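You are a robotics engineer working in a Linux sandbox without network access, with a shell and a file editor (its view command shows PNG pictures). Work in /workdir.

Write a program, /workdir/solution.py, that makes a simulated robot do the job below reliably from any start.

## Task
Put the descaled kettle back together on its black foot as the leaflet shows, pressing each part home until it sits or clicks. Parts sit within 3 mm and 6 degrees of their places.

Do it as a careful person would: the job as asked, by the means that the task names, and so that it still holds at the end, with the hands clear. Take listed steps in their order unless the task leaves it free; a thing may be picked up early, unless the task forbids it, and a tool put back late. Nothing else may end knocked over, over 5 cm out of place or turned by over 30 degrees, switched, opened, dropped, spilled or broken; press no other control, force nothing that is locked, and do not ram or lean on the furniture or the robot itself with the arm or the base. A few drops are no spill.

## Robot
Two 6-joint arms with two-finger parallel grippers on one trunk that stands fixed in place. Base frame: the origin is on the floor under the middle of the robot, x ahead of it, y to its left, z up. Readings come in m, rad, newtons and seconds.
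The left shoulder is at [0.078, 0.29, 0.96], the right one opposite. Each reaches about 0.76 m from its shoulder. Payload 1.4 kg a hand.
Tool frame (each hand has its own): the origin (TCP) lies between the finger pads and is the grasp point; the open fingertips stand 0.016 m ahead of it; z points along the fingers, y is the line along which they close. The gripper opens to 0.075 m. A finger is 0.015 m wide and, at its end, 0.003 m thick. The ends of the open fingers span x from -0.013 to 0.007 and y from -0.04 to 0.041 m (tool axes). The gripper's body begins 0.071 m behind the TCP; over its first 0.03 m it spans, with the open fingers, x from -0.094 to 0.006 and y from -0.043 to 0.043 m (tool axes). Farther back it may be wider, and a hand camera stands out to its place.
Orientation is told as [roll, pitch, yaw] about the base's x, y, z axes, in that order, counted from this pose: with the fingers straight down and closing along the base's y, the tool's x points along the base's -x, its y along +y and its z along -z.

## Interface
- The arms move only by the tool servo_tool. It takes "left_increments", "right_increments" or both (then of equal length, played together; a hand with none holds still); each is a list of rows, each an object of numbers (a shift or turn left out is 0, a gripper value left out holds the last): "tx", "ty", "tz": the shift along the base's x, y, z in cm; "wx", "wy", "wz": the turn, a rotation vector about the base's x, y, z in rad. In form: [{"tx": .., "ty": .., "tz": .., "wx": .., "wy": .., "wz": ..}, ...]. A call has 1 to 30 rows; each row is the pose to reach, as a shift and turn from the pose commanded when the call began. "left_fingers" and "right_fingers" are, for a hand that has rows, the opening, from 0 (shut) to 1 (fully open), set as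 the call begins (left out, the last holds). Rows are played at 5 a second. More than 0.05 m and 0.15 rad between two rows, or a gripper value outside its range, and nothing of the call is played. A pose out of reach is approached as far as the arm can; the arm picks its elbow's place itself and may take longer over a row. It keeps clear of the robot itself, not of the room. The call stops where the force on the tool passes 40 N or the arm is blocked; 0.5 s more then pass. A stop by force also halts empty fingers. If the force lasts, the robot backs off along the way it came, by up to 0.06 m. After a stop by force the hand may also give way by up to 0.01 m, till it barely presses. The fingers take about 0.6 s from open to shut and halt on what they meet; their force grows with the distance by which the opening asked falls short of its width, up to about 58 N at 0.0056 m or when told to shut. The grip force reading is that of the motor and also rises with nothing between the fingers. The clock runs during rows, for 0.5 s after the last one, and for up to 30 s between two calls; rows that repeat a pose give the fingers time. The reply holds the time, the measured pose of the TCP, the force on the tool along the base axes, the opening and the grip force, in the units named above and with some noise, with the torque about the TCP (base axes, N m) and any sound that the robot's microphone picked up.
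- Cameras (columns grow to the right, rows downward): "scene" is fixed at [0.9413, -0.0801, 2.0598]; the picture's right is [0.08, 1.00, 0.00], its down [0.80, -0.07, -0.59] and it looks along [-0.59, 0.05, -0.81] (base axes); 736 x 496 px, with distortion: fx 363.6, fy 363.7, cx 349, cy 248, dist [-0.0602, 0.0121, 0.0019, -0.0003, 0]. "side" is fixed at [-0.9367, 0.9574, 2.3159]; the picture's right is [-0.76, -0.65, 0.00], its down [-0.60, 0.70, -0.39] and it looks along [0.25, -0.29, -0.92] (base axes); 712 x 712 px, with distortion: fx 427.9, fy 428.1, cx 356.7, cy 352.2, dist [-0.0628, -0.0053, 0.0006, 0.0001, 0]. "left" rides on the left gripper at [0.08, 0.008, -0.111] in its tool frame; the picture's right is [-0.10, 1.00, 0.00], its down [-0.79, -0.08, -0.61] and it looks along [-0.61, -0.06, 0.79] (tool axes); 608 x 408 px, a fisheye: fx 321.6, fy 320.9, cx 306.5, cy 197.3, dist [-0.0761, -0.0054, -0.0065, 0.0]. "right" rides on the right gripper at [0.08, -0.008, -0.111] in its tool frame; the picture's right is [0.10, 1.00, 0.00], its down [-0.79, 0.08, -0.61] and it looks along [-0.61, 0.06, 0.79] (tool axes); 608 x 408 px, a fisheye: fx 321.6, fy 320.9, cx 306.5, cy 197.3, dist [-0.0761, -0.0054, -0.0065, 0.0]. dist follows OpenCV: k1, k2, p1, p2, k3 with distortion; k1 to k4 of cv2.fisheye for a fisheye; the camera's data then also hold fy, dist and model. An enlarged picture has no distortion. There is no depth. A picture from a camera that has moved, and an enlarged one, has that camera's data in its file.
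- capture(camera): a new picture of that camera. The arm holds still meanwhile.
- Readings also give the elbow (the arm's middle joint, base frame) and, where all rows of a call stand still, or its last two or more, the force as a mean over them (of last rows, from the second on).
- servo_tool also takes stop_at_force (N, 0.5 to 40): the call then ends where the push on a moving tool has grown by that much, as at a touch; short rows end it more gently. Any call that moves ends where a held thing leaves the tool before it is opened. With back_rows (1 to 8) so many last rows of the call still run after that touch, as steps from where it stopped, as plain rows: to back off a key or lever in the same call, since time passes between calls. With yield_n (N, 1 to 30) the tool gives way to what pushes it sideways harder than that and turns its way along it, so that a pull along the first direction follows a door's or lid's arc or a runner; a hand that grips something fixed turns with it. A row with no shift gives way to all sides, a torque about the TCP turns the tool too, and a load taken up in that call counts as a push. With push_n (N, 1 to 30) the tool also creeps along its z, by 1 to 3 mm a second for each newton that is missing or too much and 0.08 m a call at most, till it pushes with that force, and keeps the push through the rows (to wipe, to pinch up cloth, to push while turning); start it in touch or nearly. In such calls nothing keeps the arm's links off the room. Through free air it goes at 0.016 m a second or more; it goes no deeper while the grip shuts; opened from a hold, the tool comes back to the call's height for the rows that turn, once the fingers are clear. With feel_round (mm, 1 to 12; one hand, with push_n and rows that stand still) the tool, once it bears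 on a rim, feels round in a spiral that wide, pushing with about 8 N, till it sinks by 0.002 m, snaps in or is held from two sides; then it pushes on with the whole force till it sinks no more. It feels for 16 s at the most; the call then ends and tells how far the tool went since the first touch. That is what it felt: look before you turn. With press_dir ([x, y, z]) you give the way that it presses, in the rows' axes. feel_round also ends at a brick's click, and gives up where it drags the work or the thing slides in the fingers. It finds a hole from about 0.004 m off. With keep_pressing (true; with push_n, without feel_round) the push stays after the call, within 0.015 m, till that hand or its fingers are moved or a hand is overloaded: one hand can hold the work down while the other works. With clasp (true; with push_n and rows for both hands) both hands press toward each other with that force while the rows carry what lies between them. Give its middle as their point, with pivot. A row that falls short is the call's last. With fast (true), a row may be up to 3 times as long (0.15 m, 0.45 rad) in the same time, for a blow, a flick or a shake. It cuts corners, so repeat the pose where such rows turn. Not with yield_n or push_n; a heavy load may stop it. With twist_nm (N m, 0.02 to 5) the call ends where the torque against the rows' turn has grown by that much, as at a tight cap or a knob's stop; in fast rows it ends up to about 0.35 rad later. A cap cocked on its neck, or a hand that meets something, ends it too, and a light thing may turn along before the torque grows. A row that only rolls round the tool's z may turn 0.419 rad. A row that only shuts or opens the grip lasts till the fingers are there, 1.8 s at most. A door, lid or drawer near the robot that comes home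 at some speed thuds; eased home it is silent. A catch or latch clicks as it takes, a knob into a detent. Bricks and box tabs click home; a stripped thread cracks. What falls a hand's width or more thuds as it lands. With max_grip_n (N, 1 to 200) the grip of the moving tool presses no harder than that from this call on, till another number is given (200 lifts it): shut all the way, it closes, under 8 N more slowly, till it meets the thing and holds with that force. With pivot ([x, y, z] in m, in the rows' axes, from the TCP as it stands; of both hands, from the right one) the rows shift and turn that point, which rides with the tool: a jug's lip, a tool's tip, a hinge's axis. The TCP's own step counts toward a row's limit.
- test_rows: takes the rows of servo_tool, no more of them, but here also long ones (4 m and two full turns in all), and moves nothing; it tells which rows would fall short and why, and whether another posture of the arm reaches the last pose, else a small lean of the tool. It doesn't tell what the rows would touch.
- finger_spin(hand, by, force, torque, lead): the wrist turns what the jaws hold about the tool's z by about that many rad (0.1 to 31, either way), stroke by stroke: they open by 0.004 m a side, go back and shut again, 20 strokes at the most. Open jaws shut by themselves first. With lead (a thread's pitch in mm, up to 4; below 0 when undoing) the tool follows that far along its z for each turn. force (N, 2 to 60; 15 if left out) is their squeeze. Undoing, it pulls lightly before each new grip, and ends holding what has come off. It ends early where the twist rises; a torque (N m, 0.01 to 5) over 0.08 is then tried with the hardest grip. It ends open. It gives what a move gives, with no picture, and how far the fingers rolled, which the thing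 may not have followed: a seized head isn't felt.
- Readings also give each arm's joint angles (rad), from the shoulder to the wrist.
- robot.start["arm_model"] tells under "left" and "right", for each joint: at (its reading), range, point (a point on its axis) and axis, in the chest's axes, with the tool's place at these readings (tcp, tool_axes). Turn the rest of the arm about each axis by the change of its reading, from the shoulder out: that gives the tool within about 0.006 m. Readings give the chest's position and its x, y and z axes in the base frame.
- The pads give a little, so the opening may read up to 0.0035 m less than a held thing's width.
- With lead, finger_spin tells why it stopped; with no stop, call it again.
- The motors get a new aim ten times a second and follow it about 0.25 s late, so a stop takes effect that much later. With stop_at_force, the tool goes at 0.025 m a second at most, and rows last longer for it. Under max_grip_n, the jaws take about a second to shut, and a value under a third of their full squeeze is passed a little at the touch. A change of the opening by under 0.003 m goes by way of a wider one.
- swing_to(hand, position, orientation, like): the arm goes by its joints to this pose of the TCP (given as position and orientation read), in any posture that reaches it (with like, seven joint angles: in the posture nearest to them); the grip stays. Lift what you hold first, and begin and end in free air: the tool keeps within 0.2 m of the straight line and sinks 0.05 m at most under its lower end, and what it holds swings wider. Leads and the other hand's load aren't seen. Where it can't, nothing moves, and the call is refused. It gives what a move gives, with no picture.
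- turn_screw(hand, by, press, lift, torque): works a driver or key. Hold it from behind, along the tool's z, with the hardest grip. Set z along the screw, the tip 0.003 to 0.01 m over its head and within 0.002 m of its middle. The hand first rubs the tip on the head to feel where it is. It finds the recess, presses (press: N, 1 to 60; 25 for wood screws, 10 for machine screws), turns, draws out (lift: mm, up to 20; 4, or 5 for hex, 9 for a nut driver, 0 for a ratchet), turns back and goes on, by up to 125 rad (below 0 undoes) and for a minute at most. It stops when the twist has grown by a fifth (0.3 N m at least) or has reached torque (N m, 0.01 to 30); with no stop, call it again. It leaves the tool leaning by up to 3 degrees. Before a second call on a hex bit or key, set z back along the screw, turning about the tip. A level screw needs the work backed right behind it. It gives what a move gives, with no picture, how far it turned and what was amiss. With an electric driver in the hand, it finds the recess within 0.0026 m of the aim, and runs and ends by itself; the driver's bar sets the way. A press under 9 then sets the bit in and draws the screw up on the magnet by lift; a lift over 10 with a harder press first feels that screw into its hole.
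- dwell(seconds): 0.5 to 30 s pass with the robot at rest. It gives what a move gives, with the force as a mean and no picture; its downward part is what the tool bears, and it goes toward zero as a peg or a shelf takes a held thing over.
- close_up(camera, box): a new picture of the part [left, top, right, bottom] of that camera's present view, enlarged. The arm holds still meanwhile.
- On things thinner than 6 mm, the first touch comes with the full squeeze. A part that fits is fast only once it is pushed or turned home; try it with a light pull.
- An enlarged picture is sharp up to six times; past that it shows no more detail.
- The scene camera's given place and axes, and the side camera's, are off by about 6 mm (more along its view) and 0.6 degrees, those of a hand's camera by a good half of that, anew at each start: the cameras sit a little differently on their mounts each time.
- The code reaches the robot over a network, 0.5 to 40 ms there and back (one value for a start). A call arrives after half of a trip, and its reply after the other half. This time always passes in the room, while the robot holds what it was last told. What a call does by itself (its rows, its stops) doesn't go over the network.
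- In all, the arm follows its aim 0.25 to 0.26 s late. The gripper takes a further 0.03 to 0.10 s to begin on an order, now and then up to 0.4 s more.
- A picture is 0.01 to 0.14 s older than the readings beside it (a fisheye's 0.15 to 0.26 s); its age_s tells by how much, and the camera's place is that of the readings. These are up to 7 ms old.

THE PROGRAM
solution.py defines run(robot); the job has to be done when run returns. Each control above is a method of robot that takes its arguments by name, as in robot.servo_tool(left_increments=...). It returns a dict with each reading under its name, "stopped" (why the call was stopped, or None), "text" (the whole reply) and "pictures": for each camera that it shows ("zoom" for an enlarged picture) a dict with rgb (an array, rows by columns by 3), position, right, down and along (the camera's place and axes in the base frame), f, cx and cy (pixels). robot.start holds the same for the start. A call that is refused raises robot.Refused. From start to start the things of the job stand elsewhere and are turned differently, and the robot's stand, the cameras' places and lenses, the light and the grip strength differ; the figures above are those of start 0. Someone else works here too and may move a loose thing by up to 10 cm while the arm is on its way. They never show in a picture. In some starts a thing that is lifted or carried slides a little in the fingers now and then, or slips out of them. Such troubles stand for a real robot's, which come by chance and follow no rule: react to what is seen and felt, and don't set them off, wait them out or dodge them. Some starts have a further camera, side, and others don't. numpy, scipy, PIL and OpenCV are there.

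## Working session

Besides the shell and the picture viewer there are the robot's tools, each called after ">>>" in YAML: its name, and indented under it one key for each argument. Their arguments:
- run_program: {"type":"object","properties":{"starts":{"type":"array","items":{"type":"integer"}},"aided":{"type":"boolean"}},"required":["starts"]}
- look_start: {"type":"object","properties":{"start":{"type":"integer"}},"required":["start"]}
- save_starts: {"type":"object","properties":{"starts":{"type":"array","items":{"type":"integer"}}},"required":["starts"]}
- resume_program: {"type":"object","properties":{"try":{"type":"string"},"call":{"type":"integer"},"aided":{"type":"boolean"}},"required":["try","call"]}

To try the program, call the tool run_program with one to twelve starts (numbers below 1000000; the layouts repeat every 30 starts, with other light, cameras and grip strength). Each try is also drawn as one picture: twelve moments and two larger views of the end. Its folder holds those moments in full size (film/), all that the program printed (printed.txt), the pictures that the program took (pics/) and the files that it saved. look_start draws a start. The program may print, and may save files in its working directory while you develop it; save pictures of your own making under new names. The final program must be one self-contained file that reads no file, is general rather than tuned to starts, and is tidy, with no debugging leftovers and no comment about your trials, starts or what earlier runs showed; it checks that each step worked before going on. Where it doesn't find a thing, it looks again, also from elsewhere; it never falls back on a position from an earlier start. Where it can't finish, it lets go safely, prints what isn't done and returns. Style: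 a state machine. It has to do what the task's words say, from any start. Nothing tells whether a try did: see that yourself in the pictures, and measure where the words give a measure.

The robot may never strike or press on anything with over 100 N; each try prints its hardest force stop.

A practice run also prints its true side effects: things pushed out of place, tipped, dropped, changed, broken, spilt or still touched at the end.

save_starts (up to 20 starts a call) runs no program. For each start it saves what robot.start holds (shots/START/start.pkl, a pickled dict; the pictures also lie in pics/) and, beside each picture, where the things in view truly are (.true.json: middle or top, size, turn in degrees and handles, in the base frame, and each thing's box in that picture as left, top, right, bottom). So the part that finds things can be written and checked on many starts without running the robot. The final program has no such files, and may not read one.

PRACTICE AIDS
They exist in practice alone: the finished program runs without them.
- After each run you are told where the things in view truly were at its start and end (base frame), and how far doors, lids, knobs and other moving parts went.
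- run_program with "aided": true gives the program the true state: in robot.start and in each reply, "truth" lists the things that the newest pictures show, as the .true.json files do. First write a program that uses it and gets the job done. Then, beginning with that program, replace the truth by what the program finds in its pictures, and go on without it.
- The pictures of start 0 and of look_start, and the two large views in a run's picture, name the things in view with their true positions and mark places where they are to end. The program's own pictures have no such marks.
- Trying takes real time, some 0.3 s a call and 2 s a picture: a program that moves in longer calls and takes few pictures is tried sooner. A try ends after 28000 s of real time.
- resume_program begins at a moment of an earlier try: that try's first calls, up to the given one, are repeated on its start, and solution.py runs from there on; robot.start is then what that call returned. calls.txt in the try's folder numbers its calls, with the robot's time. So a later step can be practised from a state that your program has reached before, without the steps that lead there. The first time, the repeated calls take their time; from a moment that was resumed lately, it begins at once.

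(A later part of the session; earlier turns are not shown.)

```bash
cd /workdir && cat src/k_plan.py src/n_job.py; cat /tmp/p.py
```

```text
# ---------------------------------------------------------------- planning

BACK_OFF = 0.03
HAND_CORNERS = np.array([(7, 3, 16), (-6, 3, 16), (-90, 24, -50), (7, 24, -50), (96, 0, -98), (103, 0, -114)]) * MM

# A hold at one end of a move: the part's pose, the tool's, the jaws' opening there, the empty
# hand's way off, and the height that is free for the full hand.
Stop = namedtuple("Stop", "part tool opening way_off rise")
Move = namedtuple("Move", "cost arm grasp source target")


class Station:
    """Poses in which a part is taken up or set down, and what each grasp costs an arm in each.

    The costs start as lower bounds; clearance is checked only for the holds that get a chance.
    """

    def __init__(self, room, kind, poses, rise, gaps, extra=0.0):
        self.room, self.kind, self.poses, self.rise, self.gaps = room, kind, np.asarray(poses), rise, gaps
        self.rise = np.broadcast_to(rise, len(self.poses))
        self.stops = {}
        ups = self.poses[:, None, 2, None] @ kind.tools
        half = np.array([grasp.width for grasp in kind.grasps])[:, None] / 2 + HAND_CORNERS[:, 1]
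        lowest = (ups[..., 3] + ups[..., 0] * HAND_CORNERS[:, 0] - np.abs(ups[..., 1]) * half + ups[..., 2] * HAND_CORNERS[:, 2]).min(-1)
        rows, columns = np.nonzero((lowest > TABLE_TOP) & (ups[..., 0, 2] < 0.2))
        tools = self.poses[rows] @ kind.tools[columns]
        ends = np.array([tools, shifted(tools, -BACK_OFF * tools[:, :3, 2]), shifted(tools, np.outer(self.rise[rows], EZ))])
        margin = room.arm.solve(ends)[1].min(0)
        tilt = np.arccos(np.clip(-tools[:, 2, 2], -1, 1))
        self.costs = np.full(lowest.shape, np.inf)
        self.costs[rows, columns] = np.where(margin > 0.07, 0.8 * tilt ** 2 + 1.5 * np.exp(-margin / 0.15) + 0.1 * np.exp(-margin), np.inf)
        self.costs += np.reshape(extra, (-1, 1))

    def check(self, row, column):
        """Put a hold's clearance into its cost."""
        grasp, arm = self.kind.grasps[column], self.room.arm
        tool, best = self.poses[row] @ grasp.tool, (np.inf, None)

        def clearance(opening, shifts):
            return self.room.clearance(arm.solve(np.array([shifted(tool, shift) for shift in shifts]))[0], hand_balls(opening), 6 * MM).min()

        def own_clearance(opening, shifts):
            balls = hand_balls(opening)
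            centres = carry(grasp.tool, balls[:, :3]) + (np.array(shifts) @ self.poses[row][:3, :3])[:, None]
            return (self.kind.tree.query(centres, distance_upper_bound=0.04)[0] - balls[:, 3]).min()

        carried = clearance(grasp.width + 2 * min(self.gaps), [np.zeros(3)])
        if carried > MM:
            carried = clearance(grasp.width, np.outer(np.linspace(0, self.rise[row], 2 + int(self.rise[row] / 0.01)), EZ))
        for number, way in enumerate((-tool[:3, 2], EZ) if carried > MM else ()):
            shifts = np.outer(np.linspace(0, BACK_OFF, 5), way)
            for rank, gap_ in enumerate(self.gaps):
                opening = min(grasp.width + 2 * gap_, WIDEST)
                if 0.3 * (rank + number) < best[0] and own_clearance(opening, shifts) > 0.5 * gap_ - 0.5 * MM:
                    free = min(carried, clearance(opening, shifts))
                    cost = 0.3 * (rank + number) + 2.5 * max(0, 1 - free / (4.5 * MM)) ** 2
                    if free > MM and cost < best[0]:
                        best = cost, Stop(self.poses[row], tool, opening, way * BACK_OFF, self.rise[row])
        self.costs[row, column] += best[0]
        self.stops[row, column] = best[1]


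def best_move(source, target, limit=9.0):
    """The cheapest grasp that serves at two stations of the same arm, if one is below a limit."""
    kind = source.kind
    while True:
        totals = source.costs.min(0) + target.costs.min(0) + kind.penalties
        column = int(totals.argmin())
        if totals[column] >= limit:
            return None
        holds = [(station, (int(station.costs[:, column].argmin()), column)) for station in (source, target)]
        unchecked = [(station, hold) for station, hold in holds if hold not in station.stops]
        if not unchecked:
            return Move(totals[column], source.room.arm, kind.grasps[column], *[station.stops[hold] for station, hold in holds])
        unchecked[0][0].check(*unchecked[0][1])


class Planner:
    """Chooses arm and grasp for one part, and a stop on the table where one grasp will not do.

    For a part that is in a hand already, it keeps to that hand and its hold.
    """

    TAKING = np.array([7, 4.5, 2.8]) * MM
    LEAVING = np.array([4, 2.2]) * MM

    def __init__(self, bench, part):
        self.bench, self.part, self.kind = bench, part, part.kind
        others = [body for body in bench.lying if part not in body.line()]
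        self.rooms = [Room(bench, arm, others, [bench.other(arm).parked]) for arm in bench.arms]
        holder = bench.holder(part)
        if holder:
            tool = inv(part.local)
            self.kind = part.kind.held_by(Grasp(tool, tool[:3, 3], holder.width + MM, 0.0))
        self.sources = self.taking(self.kind, part.T)
        for source in self.sources if holder else ():
            source.costs, source.stops = np.full((1, 1), 0.0 if source.room.arm is holder else np.inf), {(0, 0): None}

    def taking(self, kind, T):
        skin = carry(T, kind.shape.skin)
        things = self.rooms[0].coarse.data
        beside = things[cKDTree(skin[:, :2]).query(things[:, :2], distance_upper_bound=0.008)[0] < 1, 2]
        rise = np.clip(beside.max(initial=0) + 0.014 - skin[:, 2].min(), 0.022, 0.05)
        return [Station(room, kind, T @ kind.spins, rise, self.TAKING) for room in self.rooms]

    def leaving(self, poses, extra=0.0):
        return [Station(room, self.kind, poses, 0.018, self.LEAVING, extra) for room in self.rooms]

    def seating(self, kind, goal):
        drops = np.repeat(kind.drops, kind.turns)
        poses = shifted(np.tile(goal @ kind.spins, (len(kind.drops), 1, 1)), np.outer(drops, EZ))
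        return [Station(room, kind, poses, kind.approach - drops, self.LEAVING, np.minimum(150 * drops, 0.5 + 20 * drops))
                for room in self.rooms]

    @staticmethod
    def between(sources, targets, limit=9.0):
        best = None
        for source, target in zip(sources, targets):
            best = best_move(source, target, best.cost if best else limit) or best
        return best

    def free_spots(self, count, keep_off=()):
        """Level places with room about them, in good reach; keep_off lists points to stay away from."""
        bench, radius = self.bench, self.kind.shape.radius
        spots = np.array(list(itertools.product(np.arange(0.26, 0.56, 0.015), np.arange(-0.48, 0.48, 0.015), [0.0])))
        spots[:, 2] = bench.ground(spots)
        spots = spots[bench.in_zone(spots, radius + 0.025) & (bench.ground(spots, radius + 5 * MM) == bench.ground(spots, -radius - 5 * MM))]
        things = np.vstack([self.rooms[0].coarse.data, bench.kettle_at(bench.site), *keep_off])
        space = cKDTree(things[:, :2]).query(spots[:, :2])[0] - radius
        high = things[things[:, 2] > TABLE_TOP + 0.04]
        space = np.minimum(space, 0.5 * (cKDTree(high[:, :2]).query(spots[:, :2])[0] - radius))
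        reach = np.max([np.linalg.norm((spots - arm.chain.points[0])[:, :2], axis=1) for arm in bench.arms], axis=0)
        costs = np.where(space > 0.008, 3 * np.exp(-space / 0.02) + np.clip((reach - 0.44) / 0.1, 0, 1) + 3 * np.abs(spots[:, 0] - 0.38), np.inf)
        chosen = []
        while len(chosen) < count and np.isfinite(costs).any():
            chosen.append(spots[costs.argmin()])
            costs[np.linalg.norm(spots - chosen[-1], axis=1) < 0.11] = np.inf
        return chosen

    def to_goal(self, goal):
        """The next move toward a part's seat, and whether it ends there."""
        direct = self.between(self.sources, self.seating(self.kind, goal))
        if direct and direct.cost < 5.5:
            return direct, True
        detour = self.by_way_of_table(self.seating(self.part.kind, goal), direct.cost - 1.5 if direct else 14)
        if detour or direct:
            return detour or direct, not detour
        rests = self.kind.steady_rests
        return self.aside([rest for rest in rests if rest[2, 2] > self.part.T[2, 2] + 0.2] + self.rests_by_likeness()), False

    def rests_by_likeness(self):
        return sorted(self.kind.steady_rests, key=lambda rest: -((rest @ self.kind.spins)[:, 2, :3] @ self.part.T[2, :3]).max())

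    def on_table(self, rest, spot):
        turns = self.kind.turns if abs(rest[2, 2]) > 0.99 else 1
        return [upright(*spot, yaw) @ rest for yaw in np.arange(0, 360 / turns, 30) * DEG]

    def by_way_of_table(self, seats, limit):
        """The first of two moves that together bring the part to its seat."""
        best = None
        for spot in self.free_spots(6):
            for rest in self.rests_by_likeness():
                poses = self.on_table(rest, spot)
                if not self.between(self.sources, self.leaving(np.concatenate([T @ self.kind.spins for T in poses])), limit):
                    continue
                for T in poses:
                    second = self.between(self.taking(self.part.kind, T), seats, limit)
                    first = second and self.between(self.sources, self.leaving(T @ self.kind.spins), limit - second.cost)
                    if first:
                        best, limit = first, first.cost + second.cost - 0.3
            if best and limit < 5:
                break
        return best

    def aside(self, rests=None, keep_off=()):
        """A move that sets the part down on any free spot, in the first of some rests that can be reached."""
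        spots = self.free_spots(8, keep_off)
        for rest in rests or self.rests_by_likeness() if spots else ():
            poses = np.concatenate([T @ self.kind.spins for spot in spots for T in self.on_table(rest, spot)])
            move = self.between(self.sources, self.leaving(poses, np.linspace(0, 1, len(poses))))
            if move:
                return move
        return None


def in_the_way(bench, site):
    """The loose parts that lie where the kettle would stand, or too near it to be taken later."""
    kettle = cKDTree(bench.kettle_at(site)[:, :2])
    skins = {part: carry(part.T, part.shape.skin) for part in bench.lying if part is not bench.foot}
    return [part for part, skin in skins.items()
            if kettle.query(skin[:, :2])[0].min() < (0.05 if skin[:, 2].max() > TABLE_TOP + 0.06 else 0.018)]


def choose_site(bench):
    """Where the foot is to stand: on the bare table in reach of both arms, turned so that the right one can put in the handle."""
    shoulder = bench.arms[1].chain.points[0]
    choices = []
    for x, y in itertools.product(np.arange(0.33, 0.46, 0.015), np.arange(-0.09, 0.05, 0.015)):
        spot = np.array([x, y, TABLE_TOP])
        if bench.in_zone(spot, 0.068) and bench.ground(spot, 0.066) < TABLE_TOP + MM:
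            away = (spot - shoulder)[:2]
            site = upright(*spot, math.atan2(away[1], away[0]) + np.interp(norm(away), (0.33, 0.47), (29, 40)) * DEG)
            strain = (max(norm((spot - arm.chain.points[0])[:2]) - reach for arm, reach in zip(bench.arms, (0.38, 0.35))) / 0.06) ** 2
            choices.append((strain + 0.6 * len(in_the_way(bench, site)), site))
    if not choices:
        raise Setback("there is no room for the kettle between the boards")
    return min(choices, key=lambda choice: choice[0])[1]


# --------------------------------------------------------------------- job

def next_move(bench, due):
    """The part to move next for the sake of the one that is due, its move, and whether that ends at its place."""
    held = next((arm.held for arm in bench.arms if arm.held), None)
    if held and held is not due:
        return held, Planner(bench, held).aside(), False
    for part in in_the_way(bench, bench.site) if due is bench.foot and not held else ():
        move = Planner(bench, part).aside()
        if move:
            return part, move, False
    move, final = Planner(bench, due).to_goal(due.goal if due.host else bench.site)
    if move or held:
        return due, move, final
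    skin = carry(due.T, due.shape.skin)
    apart = {part: part.kind.tree.query(carry(inv(part.T), skin[::5]))[0].min() - part.middle[2] + TABLE_TOP
             for part in bench.lying if not part.seated and part is not due}
    for part in sorted(apart, key=apart.get):
        move = apart[part] < 0.05 and Planner(bench, part).aside(keep_off=[around(due, 0.05)])
        if move:
            return part, move, False
    return due, None, False
exec(open('/workdir/dev.py').read())
for s in map(int,sys.argv[1:]):
    t=time.time();b=bench_of(s);b.site=choose_site(b);o=['%d site %s %.0f'%(s,b.site[:2,3],heading(b.site)/DEG)]
    for due in b.parts:
        for k in range(5):
            p,m,f=next_move(b,due)
            if not m: o.append('%s NONE at %s up %s'%(due.name,due.T[:3,3],due.T[2,:3]));break
            if not f or m.cost>3.3: o.append('%s%s %s'%(p.kind.name,'' if f else '>%s/%.0f'%(m.target.part[:2,3],math.acos(m.target.part[2,2]-1e-9)/DEG),mv(m)))
            p.local=m.target.tool@inv(inv(p.T)@m.source.tool)
            if f: break
        due.hang(due.host,due.goal if due.host else b.site);due.seated=True
    print('; '.join(o),'%.0fs'%(time.time()-t),flush=True)
```

```bash
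cd /workdir && cat src/g_arm.py src/l_eyes.py
```

```text
# -------------------------------------------------------------------- arms

def finger_balls():
    """Spheres (x, y, z, radius) that fill one finger; the ones farther back are padded."""
    balls, z = [], 14.5
    while z > -66:
        back, inner, outer = (np.interp(-z, -FINGER[:, 0], FINGER[:, k]) for k in (1, 2, 3))
        radius = (outer - inner) / 2
        back = min(back, -7) if z > -48 else -90
        for x in np.linspace(back + radius, FINGER_FRONT - radius, round((FINGER_FRONT - back) / radius / 1.8)):
            balls.append((x, outer - radius, z, radius + max(0, -z - 10) * 0.06))
        z -= 1.5 * radius
    return np.array(balls) * MM


FINGER_BALLS = finger_balls()
PALM_BALLS = np.array([(x, y, -77, 19) for x in (-77, -55, -33, -11) for y in (-32, -11, 11, 32)]
                      + [(-44, 0, z, 38) for z in (-105, -135, -165, -200)]
                      + [(80, 0, -114, 25), (55, 0, -105, 14), (35, 0, -100, 14), (10, 0, -95, 16)]) * MM


def hand_balls(width):
    finger = FINGER_BALLS + (0, width / 2, 0, 0)
    return np.vstack([finger, finger * (1, -1, 1, 1), PALM_BALLS])


def eased(length, pace):
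    """Shares of a way for each row, at no more than a pace: a soft start and a softer end."""
    count = math.ceil(1.75 * length / pace) + 3
    left = 1 - np.arange(1, count + 1) / count
    return 1 - left ** 3 * (4 - 3 * left)


class Lag:
    """How far each joint stays behind its aim: a steady part, and friction against its last move."""

    FRICTION = np.array([4, 14, 6, 3, 5, 6]) * 1e-3

    def __init__(self):
        self.values = np.column_stack([np.zeros(6), self.FRICTION])
        self.covariance = np.zeros((6, 2, 2))
        self.forget(4)

    def forget(self, amount):
        self.covariance += amount * np.array([np.diag([0.003, 0.07 * friction]) ** 2 for friction in self.FRICTION])

    def expect(self, way):
        return self.values[:, 0] + way * self.values[:, 1]

    def learn(self, way, lag, noise):
        for joint in np.flatnonzero(way):
            row, P = np.array([1, way[joint]]), self.covariance[joint]
            surprise = lag[joint] - row @ self.values[joint]
            P[0, 0] += max(0, abs(surprise) - 3.5 * noise[joint]) ** 2
            gain = P @ row / (row @ P @ row + noise[joint] ** 2)
            self.values[joint] += gain * surprise
            P -= np.outer(gain, row @ P)


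class Arm:
    """One arm: where it truly is, and how to move it despite friction and play.

    Joint angles are the true ones unless they are called read.
    """

    # How far off the arm's base (shift, turn) and its joints' zeros may be.
    DOUBTS = np.r_[np.array([8, 5, 5]) * MM, np.array([0.2, 0.9, 0.1, 0.4, 0.5, 0.6, 2.2, 1.6, 2.2]) * DEG]
    FLEX = np.array([0, 0.045, 0.07, 0.16, 0, 0]) * DEG
    PLAY = 0.16 * DEG
    SLOP = doubt(2, 0.35)
    STIFFNESS = np.array([65, 65, 65, 22, 9, 9.0])
    # Sets of joints with which a small correction can be made, and how unsteady each joint is (m).
    TEAMS = np.array(list(itertools.product((False, True), repeat=6)))[1:]
    UNSTEADY = np.array([0.4, 0.7, 0.6, 0.35, 0.3, 0.15]) * MM

    def __init__(self, robot, name):
        self.robot, self.name = robot, name
        self.side = 1 if name == "left" else -1
        start = robot.start
        self.chain = Chain(start["arm_model"][name], np.array(start["chest position"]))
        self.errors = np.zeros(len(self.DOUBTS))
        self.aim = self._read_pose(start)
        self.lens, self.white = Lens(start["pictures"][name]), np.full(3, 140)
        self.flange = Frame(np.eye(4))
        self.tool = Frame(np.eye(4), self.flange, self.SLOP)
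        self.camera = Frame(inv(self.aim) @ given_pose(start["pictures"][name]), self.tool, doubt(3.5, 0.25))
        self.fingers = [Frame(np.eye(4), self.tool, shape=finger_shape(side)) for side in (1, -1)]
        self.hand = self.fingers + [Frame(np.eye(4), self.tool, shape=palm_shape())]
        self.read_joints = self.chain.solve(self.aim)[0]
        self.trail, self.lag = np.zeros(6), Lag()
        self.held, self.adrift = None, False
        self.note(start)

    def _read_pose(self, reply):
        turn = Rotation.from_euler("xyz", reply[self.name + "_orientation"]).as_matrix()
        return pose(turn @ FINGERS_DOWN, reply[self.name + "_position"])

    def base(self, errors):
        return shifted(turned(np.eye(4), errors[3:6], self.chain.points[0]), errors[:3])

    def give(self, q, trail):
        """How far flex and play take each joint beyond its reading."""
        torques = self.chain.sag_torques(q)
        load = np.tanh(torques / 0.1)
        return self.FLEX * torques + self.PLAY * (load + (1 - np.abs(load)) * trail)

    def pose_with(self, joints, errors):
        """The tool's pose for joint angles that lack only the errors of their zeros."""
        return self.base(errors) @ self.chain.forward(joints + errors[6:])[0]

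    def pose_at(self, q):
        return self.pose_with(q - self.errors[6:], self.errors)

    def solve(self, T):
        q, margin = self.chain.solve(inv(self.base(self.errors)) @ T, self.errors[6:])
        return q + self.errors[6:], margin

    def within_limits(self, q):
        return np.clip(q, *(self.chain.limits + self.errors[6:, None] + (0.03, -0.03)).T)

    def displaced(self, q, shift):
        """Joint angles with the tool shifted, and turned no more than its reach demands."""
        T = shifted(self.pose_at(q), shift)
        across = np.cross(unit((T[:3, 3] - self.chain.points[0]) * (1, 1, 0)), EZ)
        pitches = np.array([0, 5, -5, 10, -10, 15, 20, -20, 25, 30, 40, 50, 60, 75]) * DEG
        choices, margins = self.solve(np.array([turned(T, across * pitch) for pitch in pitches]))
        return self.within_limits(choices[np.minimum(margins, 0.06).argmax()]) if norm(shift) else q

    def distance(self, start, end):
        """How long a move by the joints is at its fastest stretch, with turns counted as lengths."""
        poses = self.pose_at(np.linspace(start, end, 9))
        turns = rotvec(poses[1:, :3, :3] @ np.swapaxes(poses[:-1, :3, :3], 1, 2))
        return 8 * np.linalg.norm([np.diff(poses[:, :3, 3], axis=0), 0.33 * turns], axis=2).max()

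    def note(self, reply):
        """Take in the readings of a reply; the tool's pose is read more finely than the joints are."""
        joints = self.chain.solve(self._read_pose(reply))[0]
        step = joints - self.read_joints
        self.trail = np.clip(self.trail - step / self.PLAY, -1, 1)
        self.reply, self.read_joints = reply, joints
        self.q = joints + self.errors[6:] + self.give(joints, self.trail)
        self.flange.local = self.pose_at(self.q)
        kept = math.exp(-norm(step) / 2)
        self.tool.local = blend(np.eye(4), self.tool.local, kept)
        self.tool.covariance = 0.92 * kept ** 2 * (self.tool.covariance - self.SLOP) + self.SLOP
        self.width = reply[self.name + "_gripper_width"]
        self.force = np.array(reply[self.name + "_contact_force"])
        for finger, side in zip(self.fingers, (1, -1)):
            finger.local = upright(y=side * self.width / 2)

    def balls(self, q, extra):
        """Centres and radii of spheres about the arm's links and of extra ones that ride with the tool."""
        T, points, _ = self.chain.forward(q)
        base = self.base(self.errors)
        shares = np.array([(0, 2, 1, 0, 0, 0), (0, 1, 2, 0, 0, 0), (0, 0, 3, 0, 0, 0), (0, 0, 2.25, 0.75, 0, 0),
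                           (0, 0, 1.5, 1.5, 0, 0), (0, 0, 0.75, 2.25, 0, 0), (0, 0, 0, 3, 0, 0), (0, 0, 0, 0, 0, 3)]) / 3
        centres = np.concatenate([carry_each(base @ T, extra[:, :3]), carry(base, shares @ points)], -2)
        return centres, np.r_[extra[:, 3], 0.06, 0.06, 0.06, 0.07, 0.065, 0.06, 0.05, 0.075]

    def _play(self, aims, width=None, **options):
        """Send commanded poses as rows."""
        if width is not None:
            options[self.name + "_fingers"] = float(np.clip(width / WIDEST, 0, 1))
        for first in range(0, len(aims), 30):
            steps = [gap(self.aim, aim) for aim in aims[first:first + 30]]
            rows = [dict(zip(("tx", "ty", "tz", "wx", "wy", "wz"), np.r_[shift * 100, turn].round(5).tolist())) for shift, turn in steps]
            reply = self.robot.servo_tool(**{self.name + "_increments": rows}, **options)
            self.note(reply)
            self.aim = aims[first + len(rows) - 1]
            if reply["stopped"] or "out of reach" in reply["text"]:
                self.aim, self.adrift = self._read_pose(reply), True
            if reply["stopped"]:
                raise Setback(f"the {self.name} arm was stopped: {reply['stopped']}")

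    def lead(self, q, force, point):
        """How far beyond their places the joints must aim to bring a force to bear at a point of the tool."""
        T, points, axes = self.chain.forward(q)
        return np.cross(axes, carry(T, point) - points) @ force / self.STIFFNESS

    def follow(self, path, width=None, leads=None):
        """Go through joint angles, aiming ahead by their lag. Further leads mean that the hand is in touch."""
        aims, way, trail, first = [], np.zeros(6), self.trail, self.read_joints
        for before, q, lead in zip([self.q, *path], path, np.broadcast_to(0.0 if leads is None else leads, np.shape(path))):
            way = np.clip(way + (q - before) / 8e-4, -1, 1)
            trail = np.where(np.abs(way) > 0.6, -np.sign(way), trail)
            read = q - self.errors[6:] - self.give(q - self.errors[6:], trail) + self.lag.expect(way)
            if self.held:
                lead = lead + self.lead(q, EZ * self.held.kind.weight, carry(self.held.local, self.held.kind.centre))
            aims.append(self.chain.forward(read + lead)[0])
        shift, turn = gap(self.aim, aims[0])
        count = math.ceil(max(norm(shift) / 0.045, norm(turn) / 0.14))
        self._play([blend(self.aim, aims[0], k / count) for k in range(1, count)] + aims + aims[-1:], width)
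        moved = self.read_joints - first
        self.lag.forget(0.02 + min(norm(moved), 1))
        if leads is None and not self.adrift:
            noise = np.hypot(0.002, 0.9 * MM * np.linalg.norm(np.linalg.pinv(self.chain.jacobian(self.q, np.zeros(3)))[:, :3], axis=1))
            self.lag.learn(np.where(np.abs(way) > 0.9, way, np.sign(moved) * (np.abs(moved) > 2 * noise)), read - self.read_joints, noise)
        else:
            self.tool.covariance = self.SLOP

    def line_to(self, T, pace):
        """Joint angles that take the tool along a straight line."""
        start, end = self.flange.T, T @ inv(self.tool.local)
        shift, turn = gap(start, end)
        path, margins = self.solve(np.array([blend(start, end, share) for share in eased(max(norm(shift), 0.2 * norm(turn)), pace)]))
        if margins[-1] < -0.15:
            raise Setback(f"the {self.name} arm cannot reach that far")
        return self.within_limits(path)

    def glide(self, T, pace=0.01, width=None):
        self.follow(self.line_to(T, pace), width)

    def bear(self, T, force, point, pace=3 * MM):
        """Go to a pose in touch with something, pushing down at a point of the tool as the way ends."""
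        path = self.line_to(T, pace)
        self.follow(path, leads=np.outer(np.linspace(0, 1, len(path)), self.lead(path[-1], -EZ * force, point)))

    def settle(self, T, slack, point=(0, 0, 0)):
        """Correct, with as few joints as will do, until a point of the tool is within a slack of where a
        pose would have it: sideways and in height (mm), and in tilt and heading (degrees)."""
        slack = np.take(slack, [0, 0, 1, 2, 2, 3]) * np.repeat([MM, DEG], 3)
        for attempt in range(8):
            miss = np.r_[carry(T, point) - carry(self.tool.T, point), gap(self.tool.T, T)[1]] / slack
            if max(norm(miss[:2]), *np.abs(miss[2:])) < 1 + 0.06 * attempt:
                break
            if norm((miss * slack)[:3]) > 5 * MM or norm((miss * slack)[3:]) > 3 * DEG:
                self.glide(T, 6 * MM)
                continue
            J = self.chain.jacobian(self.q, point) / slack[:, None]
            steps = [np.linalg.lstsq(np.vstack([J * team, 60 * np.eye(6)]), np.r_[miss, np.zeros(6)])[0] for team in self.TEAMS]
            costs = [norm(miss - J @ step) ** 2 + norm(self.UNSTEADY[team] / 1.5 / slack[0]) ** 2 for step, team in zip(steps, self.TEAMS)]
            self.follow(self.q + np.outer(eased(MM, 1), steps[np.argmin(costs)]))

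    def sweep(self, corners, width=None):
        """Move by the joints through some postures, easing in and out of each."""
        pace = 0.036 if self.held else 0.044
        self.follow(np.vstack([start + np.outer(eased(self.distance(start, end), pace), end - start)
                               for start, end in zip([self.q, *corners], corners)]), width)
        if self.adrift:
            self.anchor()

    def anchor(self):
        """Make sure of the commanded pose, from which rows count, after a row has fallen short."""
        reading = {key: self.reply[f"{self.name}_{key}"] for key in ("position", "orientation")}
        aim = self._read_pose(self.reply)
        try:
            self.note(self.robot.swing_to(hand=self.name, like=self.reply[self.name + "_joint angles"], **reading))
        except self.robot.Refused:
            return
        self.aim, self.adrift = aim, False

    def set_fingers(self, width, **options):
        self._play([self.aim] * 2, width, **options)

    def picture(self, points=None):
        """A new picture from the hand: the whole view, or enlarged about some points."""
        if points is None:
            return Picture(self.robot.capture(camera=self.name)["pictures"][self.name], self.camera, self.white)
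        pixels = np.clip(self.lens.pixels(carry(inv(self.camera.T), points)), 0, self.lens.size - 1)
        half = np.clip(np.ptp(pixels, axis=0).max() / 2, 50, self.lens.size[1] / 2 - 2)
        middle = np.clip((pixels.min(0) + pixels.max(0)) / 2, half, self.lens.size - 1 - half)
        box = [int(value) for value in (*(middle - half), *(middle + half))]
        return Picture(self.robot.close_up(camera=self.name, box=box)["pictures"]["zoom"], self.camera, self.white)

    def posture(self, x, y, z, yaw=0, pitch=0, lean=0):
        """Joint angles for a tool pose told for the left arm, mirrored for the right (angles in degrees)."""
        place = np.array([x, self.side * y, z])
        out = unit((place - self.chain.points[0]) * (1, 1, 0))
        turn = rot(np.cross(out, EZ) * pitch * DEG) @ rot(out * self.side * lean * DEG) @ rot(EZ * self.side * yaw * DEG)
        return self.within_limits(self.solve(pose(turn @ FINGERS_DOWN, place))[0])

    @property
    def parked(self):
        return self.posture(0.2, 0.36, 1.08, 23, 40)


# ------------------------------------------------------------- close looks

CUBE = np.vstack([np.eye(3), -np.eye(3)])


def around(body, margin):
    """Points that frame a body with a margin."""
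    skin = body.shape.skin[body.shape.skin_rank < 80 / len(body.shape.skin)]
    return (carry(body.T, skin)[:, None] + CUBE * margin).reshape(-1, 3)


class Look:
    """Pictures from one or both hands, enlarged about some points, and the poses that they put right."""

    NEAR = (3.5, 2.2, 1.4, 0.9, 0.6)
    WIDE = (11, 8, 5.5) + NEAR
    SEEN = 0.28

    def __init__(self, bench, arms, points=None):
        self.bench, self.tools = bench, [arm.tool for arm in arms]
        self.pictures = [arm.picture(points) for arm in arms]

    def verdict(self, body):
        return verdict(self.pictures, body, self.bench.screens)

    def fit(self, bodies, free, guesses=()):
        """Fit some frames and the hands' own slop, as they stand and then by each guess at what has changed.

        A guess is a frame with another pose and covariance; it has to do clearly better to be believed.
        The frames keep what has been learnt of them.
        """
        frames, screens = free + self.tools, self.bench.screens
        before, best = [(frame.local, frame.covariance) for frame in frames], (-1.0, None, None)
        for guess, reaches in [(None, self.NEAR), (None, self.WIDE)] + [(guess, self.WIDE[1:]) for guess in guesses]:
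            for frame, state in zip(frames, before):
                frame.local, frame.covariance = guess[1:] if guess and guess[0] is frame else state
            matches, covariance = fit(self.pictures, bodies, screens, frames, reaches)
            worth = (score(matches) + score(matches, bodies[0])) / 2 - 0.04 * (reaches != self.NEAR)
            best = max(best, (worth, [frame.local for frame in frames], covariance), key=lambda result: result[0])
        for i, frame in enumerate(frames):
            frame.local, frame.covariance = best[1][i], best[2][6 * i:6 * i + 6, 6 * i:6 * i + 6]


def share_seen(body, eye, screens):
    points = carry(body.T, body.shape.skin[body.shape.skin_from(carry(inv(body.T), eye), 150)])
    hidden = [screen.shape.hides(carry(inv(screen.T), eye), carry(inv(screen.T), points)) for screen in screens
              if screen is not body and norm(screen.middle - body.middle) < 0.2 + screen.shape.radius]
    return 1 - np.any(hidden, axis=0).mean() if len(points) else 0.0


def vantages(bench, worker, tools, part, T):
    """Postures in which the other hand sees a part at a pose from another side than the working hand, best first.

    The working hand will be at the first of some tool poses then, and needs room for the others.
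    """
    helper, there = bench.other(worker), Frame(T, shape=part.shape)
    screens = [Frame(tools[0] @ piece.local, shape=piece.shape) for piece in worker.hand] + [there]
    screens += [body for body in bench.lying if body is not part] + [bench.stand]
    focus = (there.middle + T[:3, 3]) / 2
    sight = unit(focus - (tools[0] @ worker.camera.local)[:3, 3])
    settings = list(itertools.product((0.22, 0.27, 0.32, 0.38), np.array([0, -45, 45, -90, 90]) * DEG))
    choices = []
    for azimuth, (elevation, liking) in itertools.product(np.arange(0, 360, 20) * DEG, ((12, 0.7), (27, 1), (42, 1), (57, 0.9))):
        way = rot(EZ * azimuth) @ rot(EY * elevation * DEG) @ EX
        level = rot(EZ * azimuth) @ rot(EY * (elevation - 66) * DEG) @ FINGERS_DOWN
        poses = [pose(rot(way * roll) @ level, focus - way * distance) @ pose(None, -helper.camera.local[:3, 3]) for distance, roll in settings]
        joints, margins = helper.solve(np.array(poses))
        if margins.max() > 0.1:
            worth = liking * norm(np.cross(way, sight)) * np.prod([0.1 + share_seen(body, focus - 0.27 * way, screens) for body in (there, part.host)])
            choices += [(worth * (1 - 0.1 * abs(roll)) / math.sqrt(distance), q)
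                        for (distance, roll), q, margin in zip(settings, joints, margins) if margin > 0.1]
    room = Room(bench, helper, bench.known, worker.solve(np.array(tools))[0])
    for _, q in sorted(choices, key=lambda choice: -choice[0]):
        if room.clearance(q, ROUGH_HAND, 0.03) > 0.02:
            yield q
```

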